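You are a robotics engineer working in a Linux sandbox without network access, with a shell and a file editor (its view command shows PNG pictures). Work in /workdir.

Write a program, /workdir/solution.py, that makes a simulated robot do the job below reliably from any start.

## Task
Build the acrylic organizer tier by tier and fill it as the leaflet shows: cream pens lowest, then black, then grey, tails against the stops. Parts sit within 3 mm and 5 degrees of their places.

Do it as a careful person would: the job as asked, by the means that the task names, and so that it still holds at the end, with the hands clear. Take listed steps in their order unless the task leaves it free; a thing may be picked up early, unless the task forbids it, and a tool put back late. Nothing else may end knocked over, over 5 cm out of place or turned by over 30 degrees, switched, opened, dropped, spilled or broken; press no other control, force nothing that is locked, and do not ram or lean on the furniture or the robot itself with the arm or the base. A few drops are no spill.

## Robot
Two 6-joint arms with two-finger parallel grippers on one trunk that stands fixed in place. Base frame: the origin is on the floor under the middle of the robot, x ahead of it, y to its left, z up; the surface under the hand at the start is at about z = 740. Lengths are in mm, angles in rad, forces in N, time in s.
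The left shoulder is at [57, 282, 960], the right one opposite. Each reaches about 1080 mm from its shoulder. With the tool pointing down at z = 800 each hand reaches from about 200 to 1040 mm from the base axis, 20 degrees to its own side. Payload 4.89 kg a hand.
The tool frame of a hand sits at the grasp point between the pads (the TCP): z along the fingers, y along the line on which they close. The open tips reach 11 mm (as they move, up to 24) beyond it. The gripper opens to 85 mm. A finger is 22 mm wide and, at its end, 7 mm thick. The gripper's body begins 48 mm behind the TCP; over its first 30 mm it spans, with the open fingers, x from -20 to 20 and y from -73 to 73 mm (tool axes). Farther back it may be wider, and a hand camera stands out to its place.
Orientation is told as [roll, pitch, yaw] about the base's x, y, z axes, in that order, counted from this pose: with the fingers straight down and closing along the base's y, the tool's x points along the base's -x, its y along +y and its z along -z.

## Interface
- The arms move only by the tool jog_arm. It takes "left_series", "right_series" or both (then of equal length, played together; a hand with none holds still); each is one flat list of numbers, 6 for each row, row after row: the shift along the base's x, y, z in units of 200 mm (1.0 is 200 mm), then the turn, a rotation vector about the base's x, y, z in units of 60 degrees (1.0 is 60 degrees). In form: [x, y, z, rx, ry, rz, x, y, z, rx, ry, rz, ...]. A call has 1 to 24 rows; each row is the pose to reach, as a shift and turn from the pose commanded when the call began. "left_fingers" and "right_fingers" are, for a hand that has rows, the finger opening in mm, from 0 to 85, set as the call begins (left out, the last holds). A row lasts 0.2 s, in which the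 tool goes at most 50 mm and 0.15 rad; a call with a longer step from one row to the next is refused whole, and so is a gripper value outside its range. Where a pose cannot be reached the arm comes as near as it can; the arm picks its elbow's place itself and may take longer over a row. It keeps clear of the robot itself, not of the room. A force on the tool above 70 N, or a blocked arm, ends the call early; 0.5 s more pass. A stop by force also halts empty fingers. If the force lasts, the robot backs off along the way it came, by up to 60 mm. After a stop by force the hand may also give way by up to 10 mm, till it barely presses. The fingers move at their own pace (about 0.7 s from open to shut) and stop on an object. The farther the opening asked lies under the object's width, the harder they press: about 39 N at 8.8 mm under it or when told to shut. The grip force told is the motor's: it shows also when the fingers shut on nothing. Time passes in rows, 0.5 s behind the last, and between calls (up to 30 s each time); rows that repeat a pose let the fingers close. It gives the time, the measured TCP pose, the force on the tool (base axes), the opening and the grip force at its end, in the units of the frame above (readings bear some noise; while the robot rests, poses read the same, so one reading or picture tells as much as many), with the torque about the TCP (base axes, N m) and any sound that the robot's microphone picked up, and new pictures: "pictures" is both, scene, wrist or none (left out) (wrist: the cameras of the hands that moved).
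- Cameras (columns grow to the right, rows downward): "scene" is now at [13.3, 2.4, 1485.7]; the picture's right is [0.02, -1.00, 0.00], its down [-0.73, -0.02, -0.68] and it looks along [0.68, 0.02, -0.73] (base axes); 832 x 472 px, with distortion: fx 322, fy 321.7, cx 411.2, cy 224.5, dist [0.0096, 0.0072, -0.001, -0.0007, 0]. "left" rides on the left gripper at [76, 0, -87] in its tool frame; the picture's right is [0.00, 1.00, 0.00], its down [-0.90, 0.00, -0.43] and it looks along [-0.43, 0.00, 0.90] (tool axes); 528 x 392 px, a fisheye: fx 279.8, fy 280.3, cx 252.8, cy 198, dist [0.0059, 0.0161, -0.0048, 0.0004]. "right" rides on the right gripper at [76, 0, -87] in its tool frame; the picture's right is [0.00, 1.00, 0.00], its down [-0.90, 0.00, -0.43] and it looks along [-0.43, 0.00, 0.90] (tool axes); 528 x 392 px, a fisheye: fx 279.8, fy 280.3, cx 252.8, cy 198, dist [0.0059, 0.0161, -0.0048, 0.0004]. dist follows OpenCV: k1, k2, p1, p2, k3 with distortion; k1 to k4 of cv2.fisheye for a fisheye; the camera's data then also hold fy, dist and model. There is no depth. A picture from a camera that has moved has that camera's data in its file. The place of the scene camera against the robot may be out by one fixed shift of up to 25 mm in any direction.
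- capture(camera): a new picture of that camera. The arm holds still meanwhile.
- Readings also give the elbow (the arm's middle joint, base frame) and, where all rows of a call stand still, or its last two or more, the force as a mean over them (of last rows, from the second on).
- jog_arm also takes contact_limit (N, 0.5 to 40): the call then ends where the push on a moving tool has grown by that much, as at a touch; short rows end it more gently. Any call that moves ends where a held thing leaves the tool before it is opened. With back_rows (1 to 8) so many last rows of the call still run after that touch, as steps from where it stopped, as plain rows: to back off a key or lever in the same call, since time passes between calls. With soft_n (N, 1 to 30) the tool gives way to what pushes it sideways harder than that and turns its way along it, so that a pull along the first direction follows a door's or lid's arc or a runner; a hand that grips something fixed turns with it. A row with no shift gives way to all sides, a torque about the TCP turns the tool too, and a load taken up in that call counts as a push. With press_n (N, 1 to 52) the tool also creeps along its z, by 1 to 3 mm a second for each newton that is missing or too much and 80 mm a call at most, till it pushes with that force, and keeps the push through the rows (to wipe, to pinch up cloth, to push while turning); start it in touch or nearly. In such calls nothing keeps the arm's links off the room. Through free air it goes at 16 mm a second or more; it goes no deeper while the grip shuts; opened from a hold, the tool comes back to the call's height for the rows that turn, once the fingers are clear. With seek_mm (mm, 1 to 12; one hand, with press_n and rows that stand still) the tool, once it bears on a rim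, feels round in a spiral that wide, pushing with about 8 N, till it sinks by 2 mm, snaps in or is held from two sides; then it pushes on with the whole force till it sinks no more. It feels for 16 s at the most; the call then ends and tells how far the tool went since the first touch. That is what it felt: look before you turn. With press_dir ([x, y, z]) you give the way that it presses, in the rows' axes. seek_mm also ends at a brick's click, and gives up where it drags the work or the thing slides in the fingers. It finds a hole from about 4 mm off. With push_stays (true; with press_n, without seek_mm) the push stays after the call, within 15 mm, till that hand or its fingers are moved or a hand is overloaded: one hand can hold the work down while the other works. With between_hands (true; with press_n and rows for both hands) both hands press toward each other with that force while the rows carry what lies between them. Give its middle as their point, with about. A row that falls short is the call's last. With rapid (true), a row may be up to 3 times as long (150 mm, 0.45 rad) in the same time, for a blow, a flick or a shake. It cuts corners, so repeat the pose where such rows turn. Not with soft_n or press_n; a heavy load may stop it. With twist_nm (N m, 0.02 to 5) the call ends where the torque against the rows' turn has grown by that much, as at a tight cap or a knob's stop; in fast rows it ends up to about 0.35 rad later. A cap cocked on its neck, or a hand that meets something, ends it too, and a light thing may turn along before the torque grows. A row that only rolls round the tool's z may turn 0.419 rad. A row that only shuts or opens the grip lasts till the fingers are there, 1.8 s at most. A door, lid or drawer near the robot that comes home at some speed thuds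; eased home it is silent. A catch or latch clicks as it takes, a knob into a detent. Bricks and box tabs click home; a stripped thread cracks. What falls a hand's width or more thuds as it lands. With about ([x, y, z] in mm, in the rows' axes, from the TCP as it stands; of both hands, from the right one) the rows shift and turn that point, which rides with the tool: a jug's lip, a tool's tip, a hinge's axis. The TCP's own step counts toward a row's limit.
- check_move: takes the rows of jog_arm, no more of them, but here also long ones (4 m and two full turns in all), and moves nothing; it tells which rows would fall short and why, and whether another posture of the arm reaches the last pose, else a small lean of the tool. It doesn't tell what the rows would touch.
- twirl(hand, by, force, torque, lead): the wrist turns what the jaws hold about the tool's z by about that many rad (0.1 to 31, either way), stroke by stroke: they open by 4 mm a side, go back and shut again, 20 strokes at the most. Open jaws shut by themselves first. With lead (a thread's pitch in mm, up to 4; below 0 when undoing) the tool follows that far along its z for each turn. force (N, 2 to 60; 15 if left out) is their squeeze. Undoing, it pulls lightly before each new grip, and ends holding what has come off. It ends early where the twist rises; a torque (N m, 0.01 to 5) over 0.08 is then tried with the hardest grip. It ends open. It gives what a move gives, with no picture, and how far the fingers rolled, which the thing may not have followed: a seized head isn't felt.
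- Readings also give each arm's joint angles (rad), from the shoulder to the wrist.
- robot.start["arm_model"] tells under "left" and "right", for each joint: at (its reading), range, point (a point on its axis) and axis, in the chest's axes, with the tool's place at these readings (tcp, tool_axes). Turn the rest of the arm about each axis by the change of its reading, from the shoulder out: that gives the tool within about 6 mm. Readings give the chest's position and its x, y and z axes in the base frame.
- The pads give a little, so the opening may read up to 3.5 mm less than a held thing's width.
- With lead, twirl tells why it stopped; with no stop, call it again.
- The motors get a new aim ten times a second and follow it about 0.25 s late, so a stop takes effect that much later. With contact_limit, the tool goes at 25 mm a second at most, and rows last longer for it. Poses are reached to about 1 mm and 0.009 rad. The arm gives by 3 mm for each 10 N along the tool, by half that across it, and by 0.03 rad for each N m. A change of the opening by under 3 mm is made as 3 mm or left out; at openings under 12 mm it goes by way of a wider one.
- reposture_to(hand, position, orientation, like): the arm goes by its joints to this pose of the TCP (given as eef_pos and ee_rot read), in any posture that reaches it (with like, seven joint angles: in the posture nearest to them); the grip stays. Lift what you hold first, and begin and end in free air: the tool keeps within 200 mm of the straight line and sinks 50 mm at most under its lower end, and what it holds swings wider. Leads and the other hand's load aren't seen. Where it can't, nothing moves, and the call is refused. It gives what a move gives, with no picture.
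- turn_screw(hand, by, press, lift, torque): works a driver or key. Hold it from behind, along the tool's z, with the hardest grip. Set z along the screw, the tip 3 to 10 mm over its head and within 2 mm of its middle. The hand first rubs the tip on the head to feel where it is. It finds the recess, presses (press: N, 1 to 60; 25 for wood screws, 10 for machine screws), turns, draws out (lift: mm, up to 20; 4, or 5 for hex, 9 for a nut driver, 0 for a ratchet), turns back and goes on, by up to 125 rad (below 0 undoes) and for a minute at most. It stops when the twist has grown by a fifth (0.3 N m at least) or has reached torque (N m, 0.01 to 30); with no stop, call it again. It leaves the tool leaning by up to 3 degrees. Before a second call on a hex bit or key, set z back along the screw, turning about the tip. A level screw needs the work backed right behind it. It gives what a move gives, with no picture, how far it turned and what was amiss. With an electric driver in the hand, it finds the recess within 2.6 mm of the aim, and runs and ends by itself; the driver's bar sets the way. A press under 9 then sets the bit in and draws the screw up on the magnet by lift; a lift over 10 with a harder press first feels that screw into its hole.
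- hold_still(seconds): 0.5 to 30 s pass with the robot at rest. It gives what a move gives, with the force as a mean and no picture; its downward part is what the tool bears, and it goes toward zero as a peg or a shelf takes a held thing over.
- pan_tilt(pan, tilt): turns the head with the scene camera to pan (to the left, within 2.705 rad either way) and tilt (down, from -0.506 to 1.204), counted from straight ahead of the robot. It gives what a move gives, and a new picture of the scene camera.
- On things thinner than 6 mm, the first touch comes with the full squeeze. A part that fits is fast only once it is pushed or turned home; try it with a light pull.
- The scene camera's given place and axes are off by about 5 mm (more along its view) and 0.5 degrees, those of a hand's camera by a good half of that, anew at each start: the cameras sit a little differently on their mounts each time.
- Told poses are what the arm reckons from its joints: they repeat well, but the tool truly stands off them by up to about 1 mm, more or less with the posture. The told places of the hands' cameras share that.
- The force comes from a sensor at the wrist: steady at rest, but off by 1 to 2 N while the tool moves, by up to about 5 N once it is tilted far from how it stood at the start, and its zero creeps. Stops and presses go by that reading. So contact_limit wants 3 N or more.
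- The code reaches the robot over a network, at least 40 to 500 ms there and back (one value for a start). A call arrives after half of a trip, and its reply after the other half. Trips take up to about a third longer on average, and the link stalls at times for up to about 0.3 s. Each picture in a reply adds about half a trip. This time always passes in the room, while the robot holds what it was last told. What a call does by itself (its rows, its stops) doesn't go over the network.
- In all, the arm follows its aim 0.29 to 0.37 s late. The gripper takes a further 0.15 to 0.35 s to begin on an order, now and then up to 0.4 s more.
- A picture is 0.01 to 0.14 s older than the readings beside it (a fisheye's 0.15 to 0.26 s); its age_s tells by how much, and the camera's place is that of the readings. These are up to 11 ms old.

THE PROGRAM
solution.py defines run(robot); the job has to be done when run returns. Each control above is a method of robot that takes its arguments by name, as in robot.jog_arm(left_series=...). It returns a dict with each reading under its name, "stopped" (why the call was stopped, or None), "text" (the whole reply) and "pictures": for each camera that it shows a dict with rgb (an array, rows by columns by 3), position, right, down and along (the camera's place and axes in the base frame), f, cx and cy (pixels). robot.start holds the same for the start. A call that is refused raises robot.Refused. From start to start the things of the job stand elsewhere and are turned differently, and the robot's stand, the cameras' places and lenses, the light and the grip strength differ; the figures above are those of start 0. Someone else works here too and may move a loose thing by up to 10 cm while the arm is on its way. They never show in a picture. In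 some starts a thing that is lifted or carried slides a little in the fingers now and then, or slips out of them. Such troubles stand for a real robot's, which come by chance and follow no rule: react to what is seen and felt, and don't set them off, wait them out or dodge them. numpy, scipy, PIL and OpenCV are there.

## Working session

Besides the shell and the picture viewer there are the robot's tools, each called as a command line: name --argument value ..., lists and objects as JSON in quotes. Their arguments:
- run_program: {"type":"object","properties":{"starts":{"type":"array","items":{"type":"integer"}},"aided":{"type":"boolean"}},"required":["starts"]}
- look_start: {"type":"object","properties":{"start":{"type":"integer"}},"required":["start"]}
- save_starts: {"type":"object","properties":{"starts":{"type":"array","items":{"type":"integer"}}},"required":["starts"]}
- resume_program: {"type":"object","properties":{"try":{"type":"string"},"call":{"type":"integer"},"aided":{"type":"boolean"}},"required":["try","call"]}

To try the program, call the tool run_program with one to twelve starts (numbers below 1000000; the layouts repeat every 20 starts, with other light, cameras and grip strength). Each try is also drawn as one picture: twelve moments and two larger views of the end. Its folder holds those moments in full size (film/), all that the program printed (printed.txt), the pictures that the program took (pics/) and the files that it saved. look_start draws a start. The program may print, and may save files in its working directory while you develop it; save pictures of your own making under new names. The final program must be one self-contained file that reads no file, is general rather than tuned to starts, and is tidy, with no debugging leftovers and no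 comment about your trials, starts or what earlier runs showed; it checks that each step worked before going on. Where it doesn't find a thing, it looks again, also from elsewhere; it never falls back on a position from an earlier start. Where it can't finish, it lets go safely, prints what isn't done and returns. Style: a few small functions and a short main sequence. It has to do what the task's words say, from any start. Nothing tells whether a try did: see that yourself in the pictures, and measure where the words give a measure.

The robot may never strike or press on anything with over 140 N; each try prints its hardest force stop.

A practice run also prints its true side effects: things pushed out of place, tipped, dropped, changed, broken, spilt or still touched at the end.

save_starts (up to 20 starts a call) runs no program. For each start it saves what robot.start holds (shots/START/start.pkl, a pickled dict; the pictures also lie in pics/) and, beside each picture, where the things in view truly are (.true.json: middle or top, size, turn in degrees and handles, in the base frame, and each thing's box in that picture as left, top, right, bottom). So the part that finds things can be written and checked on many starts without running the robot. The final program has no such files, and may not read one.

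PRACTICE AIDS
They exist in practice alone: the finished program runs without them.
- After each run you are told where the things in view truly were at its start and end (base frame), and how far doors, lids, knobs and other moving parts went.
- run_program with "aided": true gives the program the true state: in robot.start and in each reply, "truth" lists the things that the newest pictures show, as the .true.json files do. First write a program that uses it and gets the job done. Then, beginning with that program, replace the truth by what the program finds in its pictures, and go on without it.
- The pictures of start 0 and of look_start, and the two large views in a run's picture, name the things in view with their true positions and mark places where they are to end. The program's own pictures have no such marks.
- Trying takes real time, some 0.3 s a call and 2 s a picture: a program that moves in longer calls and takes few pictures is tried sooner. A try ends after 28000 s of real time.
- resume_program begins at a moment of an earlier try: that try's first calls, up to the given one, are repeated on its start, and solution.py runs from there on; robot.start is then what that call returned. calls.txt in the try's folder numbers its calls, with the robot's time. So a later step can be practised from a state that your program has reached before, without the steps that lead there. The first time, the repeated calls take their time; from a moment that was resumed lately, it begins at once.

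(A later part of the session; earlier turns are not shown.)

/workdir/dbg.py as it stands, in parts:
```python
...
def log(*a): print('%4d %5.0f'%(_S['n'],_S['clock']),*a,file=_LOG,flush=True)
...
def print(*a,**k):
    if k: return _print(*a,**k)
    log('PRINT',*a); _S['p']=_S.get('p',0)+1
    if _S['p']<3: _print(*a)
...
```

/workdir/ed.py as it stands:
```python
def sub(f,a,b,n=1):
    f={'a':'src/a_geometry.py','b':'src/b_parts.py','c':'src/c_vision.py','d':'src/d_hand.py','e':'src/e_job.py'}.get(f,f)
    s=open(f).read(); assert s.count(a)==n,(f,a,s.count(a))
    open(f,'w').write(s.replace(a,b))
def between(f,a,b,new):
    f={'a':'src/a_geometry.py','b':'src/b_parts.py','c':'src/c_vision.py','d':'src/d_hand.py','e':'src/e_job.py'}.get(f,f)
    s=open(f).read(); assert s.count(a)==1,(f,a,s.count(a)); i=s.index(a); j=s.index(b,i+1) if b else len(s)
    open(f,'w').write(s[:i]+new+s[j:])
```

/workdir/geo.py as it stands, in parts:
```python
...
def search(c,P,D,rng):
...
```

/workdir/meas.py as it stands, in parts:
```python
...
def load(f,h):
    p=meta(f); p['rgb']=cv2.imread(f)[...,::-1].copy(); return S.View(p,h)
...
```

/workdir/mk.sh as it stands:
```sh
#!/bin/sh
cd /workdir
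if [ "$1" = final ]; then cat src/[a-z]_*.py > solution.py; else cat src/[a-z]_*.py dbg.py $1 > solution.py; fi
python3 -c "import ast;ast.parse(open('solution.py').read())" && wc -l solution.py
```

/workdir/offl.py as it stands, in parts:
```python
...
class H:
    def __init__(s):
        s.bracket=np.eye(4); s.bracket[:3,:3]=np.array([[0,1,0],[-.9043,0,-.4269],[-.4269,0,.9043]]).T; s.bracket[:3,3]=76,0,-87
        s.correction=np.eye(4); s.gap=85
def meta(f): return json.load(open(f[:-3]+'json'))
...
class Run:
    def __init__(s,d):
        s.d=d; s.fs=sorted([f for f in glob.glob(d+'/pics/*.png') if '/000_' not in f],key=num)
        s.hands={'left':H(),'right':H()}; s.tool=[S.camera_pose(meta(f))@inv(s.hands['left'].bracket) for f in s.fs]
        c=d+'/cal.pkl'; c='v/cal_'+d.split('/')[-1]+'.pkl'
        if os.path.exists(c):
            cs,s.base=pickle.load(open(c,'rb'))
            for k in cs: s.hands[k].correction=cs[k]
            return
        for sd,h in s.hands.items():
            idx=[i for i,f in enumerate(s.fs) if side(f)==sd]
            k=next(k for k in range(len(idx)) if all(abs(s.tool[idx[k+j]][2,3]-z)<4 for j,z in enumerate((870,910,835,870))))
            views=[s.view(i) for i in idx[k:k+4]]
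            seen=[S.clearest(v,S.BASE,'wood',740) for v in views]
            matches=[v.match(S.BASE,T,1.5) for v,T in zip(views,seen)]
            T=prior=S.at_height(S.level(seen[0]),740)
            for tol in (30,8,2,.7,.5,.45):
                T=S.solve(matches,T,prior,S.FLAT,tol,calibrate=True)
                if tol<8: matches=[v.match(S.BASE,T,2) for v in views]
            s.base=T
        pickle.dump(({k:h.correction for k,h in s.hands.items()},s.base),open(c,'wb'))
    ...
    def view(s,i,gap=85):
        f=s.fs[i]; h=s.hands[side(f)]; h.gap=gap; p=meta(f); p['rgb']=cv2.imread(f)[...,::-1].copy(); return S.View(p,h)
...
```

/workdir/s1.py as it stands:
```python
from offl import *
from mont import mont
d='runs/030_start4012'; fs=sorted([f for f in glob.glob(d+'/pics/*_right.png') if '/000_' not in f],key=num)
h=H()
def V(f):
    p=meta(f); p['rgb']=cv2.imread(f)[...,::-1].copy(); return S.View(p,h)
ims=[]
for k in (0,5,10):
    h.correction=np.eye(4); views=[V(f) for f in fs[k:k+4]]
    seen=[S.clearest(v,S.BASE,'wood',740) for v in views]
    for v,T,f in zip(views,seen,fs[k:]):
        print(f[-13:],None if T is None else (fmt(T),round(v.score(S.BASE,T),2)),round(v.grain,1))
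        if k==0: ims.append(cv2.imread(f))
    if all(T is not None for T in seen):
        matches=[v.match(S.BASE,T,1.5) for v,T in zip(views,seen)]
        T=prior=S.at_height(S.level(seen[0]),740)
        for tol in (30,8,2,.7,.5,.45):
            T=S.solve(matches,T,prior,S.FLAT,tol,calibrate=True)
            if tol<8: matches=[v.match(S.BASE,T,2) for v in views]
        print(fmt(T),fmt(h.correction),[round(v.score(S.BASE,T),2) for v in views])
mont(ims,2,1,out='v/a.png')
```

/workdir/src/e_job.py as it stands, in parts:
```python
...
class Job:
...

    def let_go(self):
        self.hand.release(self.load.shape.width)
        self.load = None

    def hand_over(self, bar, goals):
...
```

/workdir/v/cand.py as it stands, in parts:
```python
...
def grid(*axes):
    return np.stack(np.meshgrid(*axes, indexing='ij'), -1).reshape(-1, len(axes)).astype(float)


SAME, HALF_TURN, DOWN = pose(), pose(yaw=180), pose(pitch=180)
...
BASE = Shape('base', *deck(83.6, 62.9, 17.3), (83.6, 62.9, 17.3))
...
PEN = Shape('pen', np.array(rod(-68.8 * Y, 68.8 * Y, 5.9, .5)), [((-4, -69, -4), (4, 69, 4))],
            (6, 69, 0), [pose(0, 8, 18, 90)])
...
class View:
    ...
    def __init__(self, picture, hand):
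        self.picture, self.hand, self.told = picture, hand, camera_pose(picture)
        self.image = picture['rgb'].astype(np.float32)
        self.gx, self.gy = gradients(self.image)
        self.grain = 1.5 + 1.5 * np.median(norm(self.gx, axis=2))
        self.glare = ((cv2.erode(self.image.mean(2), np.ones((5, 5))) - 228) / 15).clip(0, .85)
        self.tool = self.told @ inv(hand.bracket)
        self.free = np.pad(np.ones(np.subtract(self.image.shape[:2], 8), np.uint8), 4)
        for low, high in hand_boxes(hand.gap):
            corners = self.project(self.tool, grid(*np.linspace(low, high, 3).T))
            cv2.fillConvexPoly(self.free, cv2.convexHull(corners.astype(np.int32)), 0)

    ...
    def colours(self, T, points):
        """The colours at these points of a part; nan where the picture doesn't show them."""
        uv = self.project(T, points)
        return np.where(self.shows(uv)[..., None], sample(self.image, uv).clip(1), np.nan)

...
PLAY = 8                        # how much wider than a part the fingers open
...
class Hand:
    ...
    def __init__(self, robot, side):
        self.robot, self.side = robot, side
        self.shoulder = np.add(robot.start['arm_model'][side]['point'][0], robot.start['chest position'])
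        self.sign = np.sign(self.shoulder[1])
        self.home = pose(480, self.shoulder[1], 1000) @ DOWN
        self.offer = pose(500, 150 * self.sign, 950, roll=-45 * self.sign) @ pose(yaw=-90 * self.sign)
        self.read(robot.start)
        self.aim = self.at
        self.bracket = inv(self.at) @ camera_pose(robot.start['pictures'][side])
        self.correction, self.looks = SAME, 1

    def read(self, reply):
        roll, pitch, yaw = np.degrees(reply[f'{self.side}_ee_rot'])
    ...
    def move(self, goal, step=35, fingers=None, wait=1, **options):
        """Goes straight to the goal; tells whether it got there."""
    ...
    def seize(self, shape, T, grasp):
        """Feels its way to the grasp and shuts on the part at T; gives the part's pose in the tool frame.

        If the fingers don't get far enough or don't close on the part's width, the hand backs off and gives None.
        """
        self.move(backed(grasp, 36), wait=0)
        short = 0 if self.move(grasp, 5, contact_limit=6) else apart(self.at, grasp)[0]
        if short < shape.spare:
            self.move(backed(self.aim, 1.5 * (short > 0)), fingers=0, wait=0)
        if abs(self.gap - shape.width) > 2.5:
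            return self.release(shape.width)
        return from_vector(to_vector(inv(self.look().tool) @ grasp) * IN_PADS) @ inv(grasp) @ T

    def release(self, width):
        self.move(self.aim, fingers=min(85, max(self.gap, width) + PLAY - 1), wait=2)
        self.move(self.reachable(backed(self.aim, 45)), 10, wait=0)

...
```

View /workdir/v/a.png

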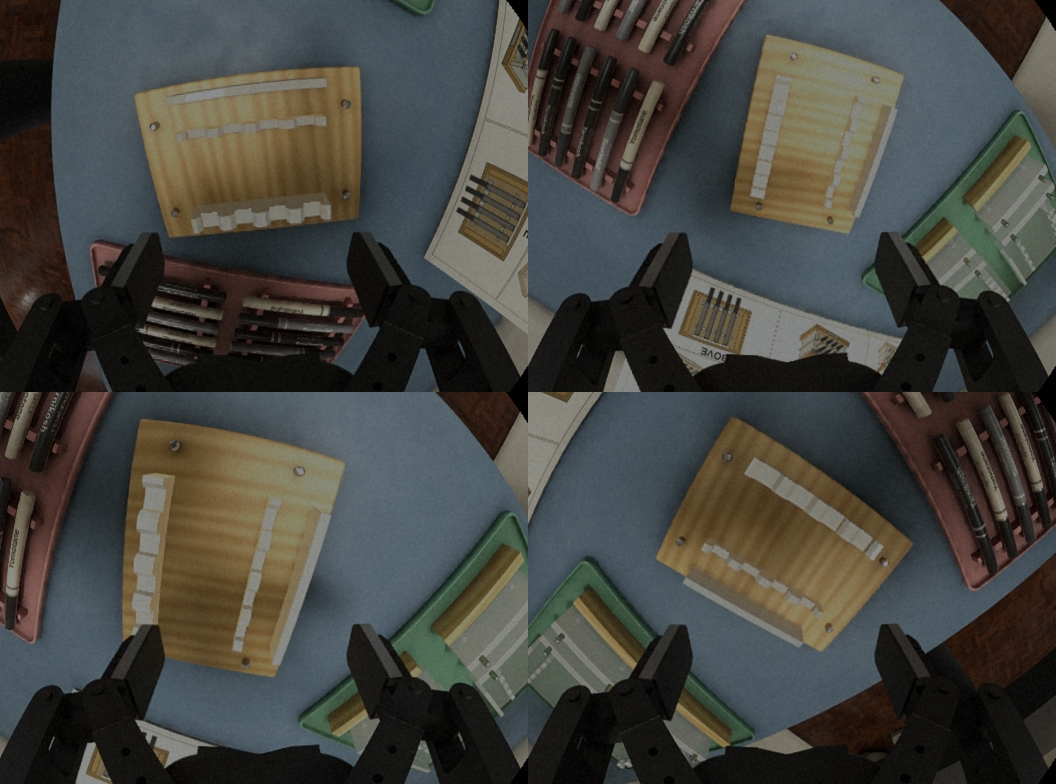

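```bash
cd /workdir && cat > s2.py <<'EOF'
from offl import *
from multiprocessing import Pool
def one(d):
    try: R=Run(d)
    except Exception as e: return []
    o=[]
    for sd in ('left','right'):
        im=cv2.imread(f'{d}/pics/000_{sd}.png').astype(float).mean(2)
        idx=[i for i,f in enumerate(R.fs) if side(f)==sd]
        k=next(k for k in range(len(idx)) if all(abs(R.tool[idx[k+j]][2,3]-z)<4 for j,z in enumerate((870,910,835,870))))
        fs=[]
        for i in idx[k:k+4]:
            v=R.view(i); hx,hy,top=S.BASE.top
            fs.append(np.nanmedian(v.colours(R.base,S.grid(np.linspace(-.6,.6,5)*hx,np.linspace(-.9,.9,15)*hy,[top])),0).mean())
        o.append((int(d.split('start')[-1]),im.mean(),np.percentile(im,90),np.percentile(im,98),np.median(im[370:,220:300]),min(fs),max(fs)))
    return o
if __name__=='__main__':
    A=[]
    with Pool(2) as p:
        for r in p.imap(one,sorted(sum([glob.glob(f'runs/{a}*') for a in sys.argv[1:]],[]))): A+=r
    A=np.array(A); np.set_printoptions(suppress=True,linewidth=150)
    print(len(A)); print(np.percentile(A[:,1:],[0,5,50,95,100],axis=0).round())
    for j,n in enumerate(('mean','p90','p98','body'),1):
        r=A[:,5]/A[:,j]; print(n,'ratio',np.percentile(r/np.median(r),[0,5,50,95,100]).round(2),np.median(r).round(2))
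    print(A[np.argsort(A[:,5])[:8]].round())
EOF
SOL=v/cand.py python3 s2.py 018 023 025 027 030
```

```text
88
[[ 82. 141. 175.  20. 116. 130.]
 [100. 159. 197.  23. 123. 155.]
 [131. 204. 243.  33. 148. 194.]
 [169. 251. 255. 200. 206. 238.]
 [179. 252. 255. 253. 211. 244.]]
mean ratio [0.78 0.85 1.   1.15 1.32] 1.16
p90 ratio [0.77 0.85 1.   1.14 1.19] 0.76
p98 ratio [0.82 0.86 1.   1.27 1.3 ] 0.63
body ratio [0.14 0.18 1.   1.32 1.53] 4.59
[[6027.  105.  162.  207.  147.  116.  180.]
 [4019.  108.  164.  216.   23.  118.  181.]
 [6019.  110.  172.  222.   31.  121.  185.]
 [6026.   94.  152.  200.   33.  122.  130.]
 [4016.  103.  167.  206.  151.  123.  169.]
 [6017.  100.  159.  209.   24.  123.  163.]
 [4017.   82.  141.  177.   24.  125.  169.]
 [4017.  100.  173.  195.   29.  125.  143.]]
```

```bash
cd /workdir && cat > /tmp/e2.py <<'EOF'
from ed import *
sub('c','''        self.image = picture['rgb'].astype(np.float32)
''','''        self.image = (picture['rgb'] * hand.gain).astype(np.float32)
''')
sub('c',"self.glare = ((cv2.erode(self.image.mean(2), np.ones((5, 5))) - 228) / 15).clip(0, .85)","self.glare = ((cv2.erode(picture['rgb'].mean(2), np.ones((5, 5))) - 228) / 15).clip(0, .85)")
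sub('d','''        self.correction, self.looks = SAME, 1
''','''        self.correction, self.looks = SAME, 1
        self.gain = max(1., 200 / np.percentile(robot.start['pictures'][side]['rgb'].mean(2), 90))  # for a dim camera
''')
sub('offl.py',"s.correction=np.eye(4); s.gap=85","s.correction=np.eye(4); s.gap=85; s.gain=1.")
sub('offl.py',"        c=d+'/cal.pkl';","        for k,h in s.hands.items(): h.gain=max(1.,200/np.percentile(cv2.imread(f'{d}/pics/000_{k}.png').mean(2),90))\n        c=d+'/cal.pkl';")
EOF
PYTHONPATH=. python3 /tmp/e2.py; grep -n "class H\|gap=85" o2.py lib.py off.py 2>/dev/null | head; ./mk.sh final && cp solution.py v/cand.py && awk 'length>120' solution.py
sed -i 's/^h=H()/h=H(); h.gain=max(1.,200\/np.percentile(cv2.imread(d+"\/pics\/000_right.png").mean(2),90)); print(h.gain)/' s1.py; SOL=v/cand.py python3 s1.py; cat o2.py | head -30
```

```text
off.py:8:    def __init__(s,gap=85,corr=SAME): s.gap,s.correction,s.bracket=gap,corr,pose(76,0,-87,90,0,-25.5)
off.py:9:def mkview(path,gap=85,corr=SAME): return View(lib.load(path),FakeHand(gap,corr))
1113 solution.py
1.6
020_right.png ('538.9 43.1 736.3 0.0 0.3 18.9', 0.76) 5.3
022_right.png ('533.4 34.3 736.3 -0.1 0.3 18.8', 0.69) 5.7
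025_right.png ('533.5 35.1 736.8 0.0 0.4 18.9', 0.75) 5.3
027_right.png ('544.0 32.9 736.7 -0.3 -0.2 18.9', 0.77) 5.7
539.3 37.3 740.0 -0.0 0.0 18.7 -2.1 5.7 -0.6 -0.3 0.3 0.3 [0.76, 0.69, 0.75, 0.76]
033_right.png ('538.9 43.1 736.2 0.0 0.2 18.9', 0.77) 5.3
035_right.png ('533.6 34.3 736.4 -0.2 0.4 18.8', 0.69) 5.7
037_right.png ('533.7 35.0 736.8 -0.2 0.4 18.8', 0.75) 5.3
040_right.png ('543.8 32.6 736.8 -0.3 -0.2 18.9', 0.78) 5.8
539.4 37.2 740.0 0.0 0.0 18.7 -2.0 5.7 -0.6 -0.3 0.3 0.3 [0.77, 0.69, 0.75, 0.78]
046_right.png ('538.8 43.3 736.0 0.0 0.3 18.9', 0.76) 5.3
048_right.png ('533.5 34.2 736.5 -0.2 0.4 18.8', 0.68) 5.8
050_right.png ('533.6 35.0 736.9 -0.3 0.4 18.8', 0.76) 5.2
053_right.png ('543.8 32.9 736.7 -0.2 -0.3 18.8', 0.78) 5.8
539.3 37.3 740.0 0.0 0.0 18.7 -2.2 5.7 -0.6 -0.3 0.3 0.3 [0.77, 0.68, 0.76, 0.78]
from off import *
def truth(s):
    t=json.load(open(f'shots/{s}/pics/000_scene.true.json')); return t if isinstance(t,list) else t.get('things',t)
LAY={(0,0):('black',0),(0,1):('cream',0),(0,2):('grey',0),(0,3):('cream',0),(0,4):('black',1),(0,5):('grey',0),(1,0):('cream',1),(1,1):('grey',0),(1,2):('black',0),(1,3):('grey',1),(1,4):('black',0),(1,5):('cream',0)}
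def things(s):
    tr=truth(s)
    def get(n): return [pose(*t['centre'][:2],t['foot_top_z'][0],t['yaw']) for t in tr if t['name']==n]
    c=get('calligraphy pen')[0]@pose(z=6,yaw=180)
    out=[(PEN,c@pose((col-2)*28,row*156,0,180*f),k) for (row,col),(k,f) in LAY.items()]
    out+=[(BASE,get('organizer base')[0],'')]+[(RISER,T,'') for T in get('acrylic riser')]+[(REST,T,'') for T in get('acrylic pen rest')]+[(RAIL,T@pose(180),'') for T in get('acrylic pen rest')]
    return out
if __name__=='__main__':
  data=[]
  for s in range(20):
    v=mkview(f'shots/{s}/pics/000_right.png'); c=[fit([v],PEN,T,spans=(3,2,1.5)) for T in rectangles(v,PEN,756,50)]
    for sh,P,k in things(s):
        if sh is not PEN: continue
        if not v.shows(v.project(P,grid([0],[-69,0,69],[0]))).all(): continue
        m=[T for T in c if norm(T[:2,3]-P[:2,3])<14 and abs(wrap(2*(yaw_of(T)-yaw_of(P))))<10 and np.ptp(np.nanmedian(v.colours(T,grid([0],np.arange(-60,60,3),[0])),0)[:2])<25]
        if not m: print('miss',s,k,fmt(P)); continue
        T=max(m,key=lambda T:v.score(PEN,T))
        if abs(wrap(yaw_of(T)-yaw_of(P)))>90: T=T@HALF_TURN
        data.append((s,k,v.score(PEN,T),v.colours(T,grid(np.arange(-12,12.1,.5),np.arange(-75,75.1,.5),[0]).reshape(49,301,3))))
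  pickle.dump(data,open('pens.pkl','wb'))
  cols=[]
  for k in ('cream','black','grey'):
    d=[x for x in data if x[1]==k]; print(k,len(d),np.round(np.percentile([x[2] for x in d],[0,10,50]),2))
    cap=np.array([np.nanmedian(x[3][20:29,20:90].reshape(-1,3),0) for x in d]); bar=np.array([np.nanmedian(x[3][20:29,130:280].reshape(-1,3),0) for x in d])
    for n,a in (('cap',cap.mean(1)),('bar',bar.mean(1)),('ratio',bar.mean(1)/cap.mean(1)),('r/g',bar[:,0]/bar[:,1]),('b/g',bar[:,2]/bar[:,1]),('cap r/g',cap[:,0]/cap[:,1]),('cap b/g',cap[:,2]/cap[:,1])): print('  ',n,np.round(np.percentile(a,[0,5,50,95,100]),2))
    cols.append(np.vstack([np.nan_to_num(x[3])[:,:,::-1].clip(0,255).astype(np.uint8) for x in d[::3][:18]]))
```

```bash
cd /workdir && sed -i 's/s.gap,s.correction,s.bracket=gap,corr,/s.gain,s.gap,s.correction,s.bracket=1.,gap,corr,/' off.py && python3 smoke.py && ./mk.sh
```

```text
base [566.77, 161.95, 747.35, 0.31, -0.45, -89.42]
rail [(664, 296, 0.72), (525, 296, 0.61)] 3.5
riser [(665, 333, 0.74), (526, 369, 0.72), (665, 369, 0.7), (526, 333, 0.63)] 3.6
pen rest [(526, 478, 0.55), (664, 478, 0.54)] 1.8
pen [] 4.4
undefined set() unused {'__init__', 'run'}
attrs? set()
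1208 solution.py
```

run_program --starts '[4012,4017,5007,7023]'

```text
start 4012: the program ran to its end; ended at 1081 s after 563 calls; force stops 0; side effects: none; picture: runs/031_start4012/film.png
truly, at the start (base frame, mm): organizer base middle [539.0, 38.0, 760.0], turned 19.0 degrees; sign pen middle [472.0, -195.0, 756.0], turned 90.0 degrees; sign pen middle [628.0, -112.0, 756.0], turned -90.0 degrees; sign pen middle [627.0, -252.0, 756.0], turned 90.0 degrees; sign pen middle [472.0, -139.0, 756.0], turned 90.0 degrees; acrylic riser middle [449.0, 309.0, 769.0], turned -96.0 degrees; acrylic riser middle [585.0, 295.0, 769.0], turned -96.0 degrees; acrylic pen rest middle [461.0, 417.0, 757.0], turned -96.0 degrees; technical pen middle [472.0, -111.0, 756.0], turned 90.0 degrees; technical pen middle [628.0, -168.0, 756.0], turned 90.0 degrees; technical pen middle [472.0, -223.0, 756.0], turned -90.0 degrees; technical pen middle [628.0, -224.0, 756.0], turned 90.0 degrees; acrylic riser middle [446.0, 273.0, 769.0], turned -96.0 degrees; acrylic riser middle [581.0, 259.0, 769.0], turned -96.0 degrees; acrylic pen rest middle [596.0, 402.0, 757.0], turned -96.0 degrees; calligraphy pen middle [472.0, -167.0, 756.0], turned 90.0 degrees
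truly, at the end (base frame, mm): organizer base middle [538.0, 38.0, 760.0], turned 19.0 degrees; sign pen middle [531.0, 16.0, 776.0], turned -160.0 degrees; sign pen middle [556.0, 23.0, 776.0], turned -162.0 degrees; sign pen middle [582.0, 33.0, 776.0], turned -162.0 degrees; sign pen middle [507.0, 7.0, 776.0], turned -161.0 degrees; acrylic riser middle [605.0, 59.0, 825.0], turned -162.0 degrees; acrylic riser middle [605.0, 59.0, 783.0], turned -162.0 degrees; acrylic pen rest middle [538.0, 37.0, 851.0], turned 18.0 degrees; technical pen middle [507.0, 7.0, 818.0], turned -163.0 degrees; technical pen middle [531.0, 16.0, 818.0], turned -161.0 degrees; technical pen middle [555.0, 24.0, 818.0], turned -161.0 degrees; technical pen middle [581.0, 32.0, 818.0], turned -162.0 degrees; acrylic riser middle [471.0, 15.0, 825.0], turned -162.0 degrees; acrylic riser middle [472.0, 15.0, 783.0], turned -162.0 degrees; acrylic pen rest middle [538.0, 37.0, 809.0], turned 18.0 degrees; calligraphy pen middle [507.0, 7.0, 860.0], turned -163.0 degrees

start 4017: the program ran to its end; ended at 1218 s after 590 calls; force stops 0; side effects: none; picture: runs/031_start4017/film.png
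truly, at the start (base frame, mm): organizer base middle [616.0, 74.0, 760.0], turned 137.0 degrees; sign pen middle [622.0, -187.0, 756.0], turned 90.0 degrees; sign pen middle [778.0, -103.0, 756.0], turned -90.0 degrees; sign pen middle [778.0, -243.0, 756.0], turned 90.0 degrees; sign pen middle [622.0, -131.0, 756.0], turned 90.0 degrees; acrylic riser middle [628.0, 308.0, 769.0], turned -86.0 degrees; acrylic riser middle [763.0, 318.0, 769.0], turned -86.0 degrees; acrylic pen rest middle [620.0, 416.0, 757.0], turned -86.0 degrees; technical pen middle [622.0, -103.0, 756.0], turned 90.0 degrees; technical pen middle [778.0, -159.0, 756.0], turned 90.0 degrees; technical pen middle [622.0, -215.0, 756.0], turned -90.0 degrees; technical pen middle [778.0, -215.0, 756.0], turned 90.0 degrees; acrylic riser middle [630.0, 272.0, 769.0], turned -86.0 degrees; acrylic riser middle [766.0, 282.0, 769.0], turned -86.0 degrees; acrylic pen rest middle [756.0, 426.0, 757.0], turned -86.0 degrees; calligraphy pen middle [622.0, -159.0, 756.0], turned 90.0 degrees
truly, at the end (base frame, mm): organizer base middle [616.0, 72.0, 760.0], turned 136.0 degrees; sign pen middle [601.0, 112.0, 776.0], turned -44.0 degrees; sign pen middle [620.0, 94.0, 776.0], turned -43.0 degrees; sign pen middle [639.0, 76.0, 776.0], turned -43.0 degrees; sign pen middle [657.0, 58.0, 776.0], turned -42.0 degrees; acrylic riser middle [566.0, 119.0, 783.0], turned -44.0 degrees; acrylic riser middle [566.0, 119.0, 825.0], turned -43.0 degrees; acrylic pen rest middle [616.0, 70.0, 809.0], turned 136.0 degrees; technical pen middle [658.0, 56.0, 818.0], turned -43.0 degrees; technical pen middle [639.0, 74.0, 818.0], turned -41.0 degrees; technical pen middle [620.0, 93.0, 818.0], turned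 -43.0 degrees; technical pen middle [601.0, 110.0, 818.0], turned -44.0 degrees; acrylic riser middle [667.0, 23.0, 783.0], turned -44.0 degrees; acrylic riser middle [667.0, 22.0, 825.0], turned -44.0 degrees; acrylic pen rest middle [616.0, 70.0, 851.0], turned 136.0 degrees; calligraphy pen middle [657.0, 56.0, 860.0], turned -45.0 degrees

start 5007: the program ran to its end; ended at 1231 s after 598 calls; force stops 0; side effects: none; picture: runs/031_start5007/film.png
truly, at the start (base frame, mm): organizer base middle [640.0, -13.0, 760.0], turned -105.0 degrees; sign pen middle [514.0, -310.0, 756.0], turned 88.0 degrees; sign pen middle [673.0, -231.0, 756.0], turned -92.0 degrees; sign pen middle [668.0, -371.0, 756.0], turned 88.0 degrees; sign pen middle [516.0, -254.0, 756.0], turned 88.0 degrees; acrylic riser middle [517.0, 208.0, 769.0], turned -87.0 degrees; acrylic riser middle [653.0, 215.0, 769.0], turned -87.0 degrees; acrylic pen rest middle [511.0, 315.0, 757.0], turned -87.0 degrees; technical pen middle [517.0, -226.0, 756.0], turned 88.0 degrees; technical pen middle [671.0, -287.0, 756.0], turned 88.0 degrees; technical pen middle [513.0, -338.0, 756.0], turned -92.0 degrees; technical pen middle [669.0, -343.0, 756.0], turned 88.0 degrees; acrylic riser middle [519.0, 172.0, 769.0], turned -87.0 degrees; acrylic riser middle [655.0, 180.0, 769.0], turned -87.0 degrees; acrylic pen rest middle [647.0, 323.0, 757.0], turned -87.0 degrees; calligraphy pen middle [515.0, -282.0, 756.0], turned 88.0 degrees
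truly, at the end (base frame, mm): organizer base middle [641.0, -13.0, 760.0], turned -105.0 degrees; sign pen middle [620.0, -20.0, 776.0], turned 76.0 degrees; sign pen middle [633.0, 30.0, 776.0], turned 75.0 degrees; sign pen middle [613.0, -46.0, 776.0], turned 75.0 degrees; sign pen middle [627.0, 5.0, 776.0], turned 75.0 degrees; acrylic riser middle [623.0, -80.0, 825.0], turned -105.0 degrees; acrylic riser middle [661.0, 55.0, 825.0], turned -105.0 degrees; acrylic pen rest middle [643.0, -12.0, 851.0], turned -105.0 degrees; technical pen middle [634.0, 29.0, 818.0], turned 73.0 degrees; technical pen middle [628.0, 5.0, 818.0], turned 74.0 degrees; technical pen middle [614.0, -45.0, 818.0], turned 75.0 degrees; technical pen middle [621.0, -20.0, 818.0], turned 76.0 degrees; acrylic riser middle [623.0, -80.0, 783.0], turned -105.0 degrees; acrylic riser middle [660.0, 55.0, 783.0], turned -105.0 degrees; acrylic pen rest middle [642.0, -12.0, 809.0], turned -105.0 degrees; calligraphy pen middle [628.0, 5.0, 860.0], turned 77.0 degrees

start 7023: the program ran to its end; ended at 1246 s after 571 calls; force stops 0; side effects: none; picture: runs/031_start7023/film.png
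truly, at the start (base frame, mm): organizer base middle [476.0, 123.0, 760.0], turned -76.0 degrees; sign pen middle [452.0, -169.0, 756.0], turned 86.0 degrees; sign pen middle [613.0, -96.0, 756.0], turned -94.0 degrees; sign pen middle [603.0, -236.0, 756.0], turned 86.0 degrees; sign pen middle [456.0, -113.0, 756.0], turned 86.0 degrees; acrylic riser middle [456.0, 377.0, 769.0], turned -95.0 degrees; acrylic riser middle [591.0, 364.0, 769.0], turned -95.0 degrees; acrylic pen rest middle [465.0, 484.0, 757.0], turned -95.0 degrees; technical pen middle [458.0, -85.0, 756.0], turned 86.0 degrees; technical pen middle [609.0, -152.0, 756.0], turned 86.0 degrees; technical pen middle [450.0, -197.0, 756.0], turned -94.0 degrees; technical pen middle [605.0, -208.0, 756.0], turned 86.0 degrees; acrylic riser middle [452.0, 341.0, 769.0], turned -95.0 degrees; acrylic riser middle [588.0, 329.0, 769.0], turned -95.0 degrees; acrylic pen rest middle [601.0, 472.0, 757.0], turned -95.0 degrees; calligraphy pen middle [454.0, -141.0, 756.0], turned 86.0 degrees
truly, at the end (base frame, mm): organizer base middle [477.0, 123.0, 760.0], turned -76.0 degrees; sign pen middle [462.0, 107.0, 776.0], turned 104.0 degrees; sign pen middle [456.0, 132.0, 776.0], turned 104.0 degrees; sign pen middle [469.0, 80.0, 776.0], turned 104.0 degrees; sign pen middle [449.0, 157.0, 776.0], turned 105.0 degrees; acrylic riser middle [494.0, 55.0, 825.0], turned 104.0 degrees; acrylic riser middle [460.0, 191.0, 825.0], turned 104.0 degrees; acrylic pen rest middle [477.0, 124.0, 851.0], turned -76.0 degrees; technical pen middle [450.0, 157.0, 818.0], turned 104.0 degrees; technical pen middle [456.0, 132.0, 818.0], turned 103.0 degrees; technical pen middle [462.0, 107.0, 818.0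], turned 107.0 degrees; technical pen middle [468.0, 82.0, 818.0], turned 104.0 degrees; acrylic riser middle [460.0, 191.0, 783.0], turned 104.0 degrees; acrylic riser middle [494.0, 55.0, 783.0], turned 104.0 degrees; acrylic pen rest middle [477.0, 124.0, 809.0], turned -76.0 degrees; calligraphy pen middle [450.0, 157.0, 860.0], turned 103.0 degrees
```

```bash
cd /workdir && python3 summ.py 031 160; grep -H FINAL runs/02[0-9]*/log.txt runs/018*/log.txt | cut -c1-520 | tail -8; ls runs/031_start4017; grep -h "seat" runs/031_start4017/log.txt | cut -c1-110
```

```text
== 031_start4012 installs 20 [' 1081 END real 743']
    369 s12 seat 1.9 0.9 1.3 0.2 0.1 0.1 11.8 F [ 0.4 -0.2  0.1] stops 2
== 031_start4017 installs 20 [' 1217 END real 795']
    392 s12 seat 0.5 -0.0 -0.8 -0.1 0.1 0.3 11.8 F [-0.2 -0.5  0.6] stops 2
== 031_start5007 installs 20 [' 1231 END real 804']
    184 s4 seat -0.3 -0.2 -0.1 0.0 0.1 0.0 11.9 F [-0.2 -0.6  1.2] stops 2
== 031_start7023 installs 20 [' 1245 END real 782']
runs/018_start4016/log.txt: 557  1166 FINAL orga(-0.0,0.0,20;0,0) sign(-13.7,-19.5,36;-177,82) sign(-39.7,-19.3,37;-179,82) sign(12.3,-19.8,37;-178,82) sign(39.3,-19.7,37;-180,82) rise(-70.0,-0.2,43;-180,0) rise(69.6,1.2,43;-179,0) rest(-1.3,0.6,69;0,0) tech(-40.0,-18.3,78;179,82) tech(-14.0,-18.6,78;-178,82) tech(11.6,-18.0,78;-173,82) tech(39.3,-19.7,79;-180,82) rise(-70.9,-0.6,85;-179,0) rise(69.6,1.2,85;-179,0) rest(-0.9,-0.4,111;1,0) call(-40.2,-20.6,120;-180,82)
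runs/018_start4017/log.txt: 613  1263 FINAL orga(0.0,0.0,20;0,0) sign(-38.9,-18.5,36;-180,82) sign(-13.4,-19.3,36;-179,82) sign(12.0,-20.2,37;179,82) rise(-70.8,-0.4,43;-180,0) rise(70.0,-0.3,43;-180,0) rest(-0.7,-0.7,69;0,0) tech(-14.1,-20.0,78;-178,82) tech(12.0,-20.2,78;-179,82) tech(37.5,-19.7,78;179,82) rise(-70.8,-0.4,85;-180,0) rise(69.4,0.4,85;-180,0) rest(-0.7,0.7,111;0,0) call(-39.5,-17.7,120;-180,82) call(-14.1,-18.6,120;-176,82) call(37.6,-18.3,120;-178,82)
runs/018_start4018/log.txt: 692  1425 FINAL orga(0.0,0.0,20;0,0) sign(-12.8,-17.8,36;-178,82) sign(13.2,-18.9,36;-179,82) rise(-70.0,1.2,43;-180,0) rise(70.3,0.2,43;-180,0) rest(-0.5,0.9,69;0,0) tech(-39.2,-18.0,78;-177,82) tech(-13.7,-18.3,78;-177,82) tech(12.2,-17.2,78;-179,82) tech(38.3,-18.3,78;-178,82) rise(-70.3,-0.2,85;-180,0) rise(69.8,1.1,85;-179,0) rest(-0.5,0.9,111;0,0) call(-38.7,-18.9,120;179,82) call(11.9,-18.6,120;-179,82) call(38.3,-18.3,120;-178,82)
runs/018_start4019/log.txt: 620  1244 FINAL orga(0.0,0.0,20;0,0) sign(-39.5,-19.1,36;-180,82) sign(-13.2,-19.2,36;-180,82) sign(13.3,-18.3,36;-180,82) sign(39.6,-18.4,36;-180,82) rise(-69.9,-0.1,43;-180,0) rise(70.9,-0.1,43;-180,0) rest(0.0,0.0,69;-1,0) tech(-38.3,-18.2,78;179,82) tech(-13.0,-18.2,78;178,82) tech(13.1,-19.3,78;178,82) tech(38.5,-19.3,78;-180,82) rise(-69.9,-0.1,85;179,0) rise(70.7,-1.1,85;179,0) rest(0.0,0.0,111;-1,0) call(-38.5,-19.2,120;179,82)
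runs/018_start4020/log.txt: 633  1200 FINAL orga(0.0,0.0,20;0,0) sign(-13.0,-20.0,36;-177,82) sign(39.0,-20.0,36;179,82) sign(12.0,-21.0,37;-179,82) rise(-70.0,-0.0,43;-180,0) rise(70.0,0.0,43;-180,0) rest(-1.0,0.0,69;0,0) tech(-39.0,-19.0,78;179,82) tech(-14.0,-20.0,78;-179,82) tech(12.0,-19.0,78;179,82) tech(38.0,-19.0,78;-180,82) rise(-71.0,-0.0,85;-180,0) rise(69.0,1.0,85;-180,0) rest(-1.0,1.0,111;0,0) call(-40.0,-18.0,120;-178,82) call(38.0,-18.0,120;179,82)
runs/018_start4021/log.txt: 560  1151 FINAL orga(0.0,0.0,20;0,0) sign(-13.6,-19.2,36;179,82) sign(11.5,-19.0,36;-180,82) sign(-40.0,-20.0,37;-178,82) rise(-70.8,-0.4,43;-180,0) rise(69.5,-0.2,43;-180,0) rest(-1.3,-0.5,69;0,0) tech(-40.0,-20.0,78;179,82) tech(-14.9,-19.7,78;-179,82) tech(11.1,-19.9,78;-176,82) tech(37.5,-19.2,78;-180,82) rise(-71.2,-1.3,85;-180,0) rise(68.5,0.2,85;-180,0) rest(-1.7,-1.5,111;0,0) call(-40.4,-20.9,120;179,82) call(38.0,-20.5,120;-180,82)
runs/018_start4022/log.txt: 559  1142 FINAL orga(0.0,0.0,20;0,0) sign(-39.5,-19.1,36;-179,82) sign(-13.8,-18.9,36;-179,82) sign(12.1,-19.7,36;-178,82) sign(38.8,-19.2,36;-180,82) rise(-70.1,0.0,43;0,0) rise(68.9,0.7,43;0,0) rest(-1.2,0.7,69;0,0) tech(-39.8,-18.2,78;-179,82) tech(-14.1,-17.9,78;-178,82) tech(11.6,-17.7,78;-178,82) tech(37.6,-18.5,78;-180,82) rise(-71.1,-0.2,85;0,0) rise(68.9,0.7,85;0,0) rest(-1.2,0.7,111;0,0) call(-39.8,-18.2,120;-179,82)
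runs/018_start4023/log.txt: 755  2908 FINAL rise(-654.1,-466.6,-734;88,90) call(175.0,-154.5,16;161,90) rest(-425.9,17.8,17;-20,0) orga(-0.0,0.0,20;0,0) sign(-40.1,-18.2,36;-179,82) sign(-14.1,-18.0,36;-180,82) sign(12.5,-18.9,36;-180,82) sign(39.2,-19.8,36;179,82) rise(-70.1,1.2,43;179,0) rise(70.1,-1.2,43;179,0) rest(-0.0,0.0,69;-1,0) tech(-39.4,-19.5,78;177,82) tech(-13.4,-19.2,78;177,82) tech(12.5,-18.9,78;-180,82) tech(38.0,-20.5,79;-180,82) rise(-70.1,1.2,85;179,0)
calls.txt
film
film.png
log.txt
pics
printed.txt
solution.py
views.pkl
  73   215   seat 0.4 0.6 0.8 -0.2 0.1 0.1 11.8 F [-0.2 -2.8  1. ] stops 0
  98   265   seat 0.1 -0.1 1.0 0.1 -0.0 0.2 11.8 F [ 0.4 -4.1  2.7] stops 0
 123   312   seat 0.4 0.3 0.6 0.0 -0.1 0.1 11.8 F [ 0.2 -0.8  0.1] stops 0
 148   359   seat 0.2 0.4 0.1 -0.1 -0.2 0.1 11.8 F [ 0.1 -2.4  1. ] stops 0
 177   417   seat -0.7 -0.4 0.0 0.0 0.2 0.2 11.8 F [0.5 0.2 1. ] stops 1
 202   462   seat -0.3 -0.7 -0.5 -0.1 -0.1 -0.0 11.8 F [ 0.1 -0.2  0.7] stops 1
 228   508   seat -0.7 -1.0 -0.1 0.3 -0.1 -0.1 11.8 F [-0.4 -0.3  0.6] stops 1
 258   569   seat 0.8 0.3 0.6 0.1 -0.1 -0.1 11.8 F [ 0.  -1.3  0.1] stops 0
 283   620   seat 0.1 0.6 0.9 0.1 0.2 -0.1 11.8 F [-0.3 -1.   0.3] stops 0
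 308   667   seat 0.4 0.6 0.3 -0.3 0.0 -0.1 11.8 F [-0.2 -0.7  0. ] stops 0
 333   716   seat 0.3 0.6 0.4 -0.2 0.1 0.1 11.8 F [-0.2 -1.4  0. ] stops 0
 363   775   seat 0.6 -0.8 -0.2 -0.1 0.2 -0.1 11.8 F [ 0.1 -1.   1.1] stops 1
 392   827   seat 0.5 -0.0 -0.8 -0.1 0.1 0.3 11.8 F [-0.2 -0.5  0.6] stops 2
 418   875   seat 0.4 -0.8 0.3 0.2 0.2 0.1 11.8 F [-0.1 -0.4  0.7] stops 1
 448   934   seat 0.2 0.5 0.9 -0.0 0.0 -0.2 11.8 F [ 0.1 -3.2  0.2] stops 0
 473   988   seat 0.3 0.5 0.4 0.1 -0.2 -0.1 11.8 F [ 0.  -1.6  0. ] stops 0
 498  1038   seat 0.6 -0.1 0.7 -0.1 0.0 -0.2 11.8 F [-0.2 -1.   0.1] stops 0
 523  1089   seat 0.6 0.3 0.3 0.3 0.1 0.2 11.8 F [-0.  -1.4  0.3] stops 0
 553  1145   seat 0.4 -0.6 -0.1 -0.2 0.1 0.0 11.8 F [-0.5 -1.1  0.3] stops 1
 580  1202   seat 0.0 -1.2 -1.5 -0.3 0.1 0.3 11.8 F [-1.  -1.1  0.2] stops 1
```

```bash
cd /workdir && SOL=v/cand.py python3 r5.py 030_start6 030_start7 031 && python3 - <<'EOF'
import pickle,numpy as np
A=pickle.load(open('v/r5.pkl','rb'))
for x0 in (-39,-13,13,39):
    print(x0,[ (k, np.round(np.mean([r['v'][:2] for r in A if r['name']=='pen' and r['x0']==x0 and r['n']%7==k],0),2).tolist()) for k in range(1,7) if any(r['name']=='pen' and r['x0']==x0 and r['n']%7==k for r in A)])
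for nm in ('riser','rail'):
  for x0 in (-70,70): print(nm,x0,np.round(np.mean([r['v'] for r in A if r['name']==nm and r['x0']==x0],0),2),np.round(np.std([r['v'] for r in A if r['name']==nm and r['x0']==x0],0),2))
EOF
python3 - <<'EOF'
import glob,re,numpy as np
# deck shift between consecutive surveys by the same hand, per step
from collections import defaultdict
D=defaultdict(list)
for f in glob.glob('/workdir/runs/03[01]*/log.txt'):
    prev=None; cur=None
    for l in open(f):
        m=re.search(r'STEP (\d+)',l)
        if m: cur=int(m.group(1))
        m=re.search(r'survey \d+ (\w) v \[.*?\] (\S+) (\S+) \S+ \S+ \S+ (\S+)',l)
        if m:
            s=m.group(1); x,y,a=map(float,m.groups()[1:])
            if prev and prev[0]==s:
                c,sn=np.cos(np.radians(a)),np.sin(np.radians(a)); dx,dy=x-prev[1],y-prev[2]
                D[cur].append((c*dx+sn*dy,-sn*dx+c*dy))
            prev=(s,x,y)
for k in sorted(D): print(k,len(D[k]),np.round(np.mean(D[k],0),2),np.round(np.std(D[k],0),2))
EOF
```

```text
-39 [(1, [0.25, -0.04]), (2, [-0.5, -0.16]), (3, [-0.17, 0.09]), (4, [-0.02, -0.01]), (5, [0.06, 0.35]), (6, [0.11, 0.88])]
-13 [(2, [-0.02, 0.19]), (3, [-0.5, 0.42]), (4, [-0.13, -0.06]), (5, [-0.07, 0.62]), (6, [-0.09, 0.65])]
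13 [(3, [0.1, 0.21]), (4, [-0.42, -0.18]), (5, [-0.37, 0.32]), (6, [-0.37, 0.4])]
39 [(4, [0.22, -0.02]), (5, [0.15, 0.63]), (6, [0.07, 0.39])]
riser -70 [ 0.22 -0.44  0.06] [0.31 0.47 0.61]
riser 70 [ 0.24 -0.12  0.15] [0.76 0.42 0.5 ]
rail -70 [ 0.11 -0.52 -0.19] [0.29 0.5  0.47]
rail 70 [ 0.52  0.08 -0.08] [0.7  0.43 0.59]
0 9 [-0.13  0.22] [0.12 0.21]
1 9 [-0.3   0.17] [0.32 0.27]
2 9 [-0.23  0.1 ] [0.34 0.23]
3 9 [-0.16  0.03] [0.27 0.17]
4 9 [0.09 0.03] [0.27 0.16]
5 9 [0.06 0.03] [0.1  0.12]
6 9 [-0.06 -0.1 ] [0.6  0.33]
7 9 [0.08 0.31] [0.21 0.11]
8 9 [-0.61  0.2 ] [0.46 0.34]
9 9 [-0.37 -0.02] [0.57 0.26]
10 9 [-0.08  0.07] [0.44 0.19]
11 9 [-0.01  0.06] [0.13 0.2 ]
12 9 [ 0.2 -0.1] [0.15 0.14]
13 9 [ 0.53 -0.39] [0.33 0.35]
14 9 [-0.03  0.37] [0.24 0.36]
15 10 [-0.56 -0.02] [0.34 0.43]
16 9 [-0.31  0.25] [0.44 0.43]
17 9 [-0.04  0.04] [0.29 0.29]
18 9 [0.02 0.06] [0.21 0.17]
19 9 [ 0.12 -0.02] [0.35 0.18]
```

```bash
cd /workdir && cp -r src src_031 && cat > /tmp/e3.py <<'EOF'
from ed import *
sub('d','''            return self.release(shape.width)
''','''            return self.release(min(85, max(self.gap, shape.width) + PLAY))
''')
sub('d','''    def release(self, width):
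        self.move(self.aim, fingers=min(85, max(self.gap, width) + PLAY - 1), wait=2)
''','''    def release(self, opening):
        self.move(self.aim, fingers=opening, wait=2)
''')
sub('e','''    def let_go(self):
        self.hand.release(self.load.shape.width)
''','''    def let_go(self):
        """Opens the fingers, between pens only a little, and backs off."""
        self.hand.release(self.load.shape.width + (4 if self.load.shape is PEN else 7))
''')
EOF
PYTHONPATH=. python3 /tmp/e3.py; ./mk.sh; cat > s3.py <<'EOF'
import glob,re,sys,numpy as np
from collections import defaultdict
D=defaultdict(list)
for f in glob.glob(f'/workdir/runs/{sys.argv[1]}*/log.txt'):
    prev=None; cur=None
    for l in open(f):
        m=re.search(r'STEP (\d+)',l)
        if m: cur=int(m.group(1))
        m=re.search(r'survey \d+ (\w) v \[.*?\] (\S+) (\S+) \S+ \S+ \S+ (\S+)',l)
        if m:
            s=m.group(1); x,y,a=map(float,m.groups()[1:])
            if prev and prev[0]==s:
                c,sn=np.cos(np.radians(a)),np.sin(np.radians(a)); dx,dy=x-prev[1],y-prev[2]
                D[cur].append((c*dx+sn*dy,-sn*dx+c*dy))
            prev=(s,x,y)
print(' '.join('%d:%s'%(k,np.round(np.mean(D[k],0),2).tolist()) for k in sorted(D)))
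EOF
cat > s4.py <<'EOF'
import pickle,numpy as np
A=pickle.load(open('v/r5.pkl','rb'))
for x0 in (-39,-13,13,39):
    print(x0,[ (k, np.round(np.mean([r['v'][:2] for r in A if r['name']=='pen' and r['x0']==x0 and r['n']%7==k],0),2).tolist()) for k in range(1,7) if any(r['name']=='pen' and r['x0']==x0 and r['n']%7==k for r in A)])
EOF
```

```text
1209 solution.py
```

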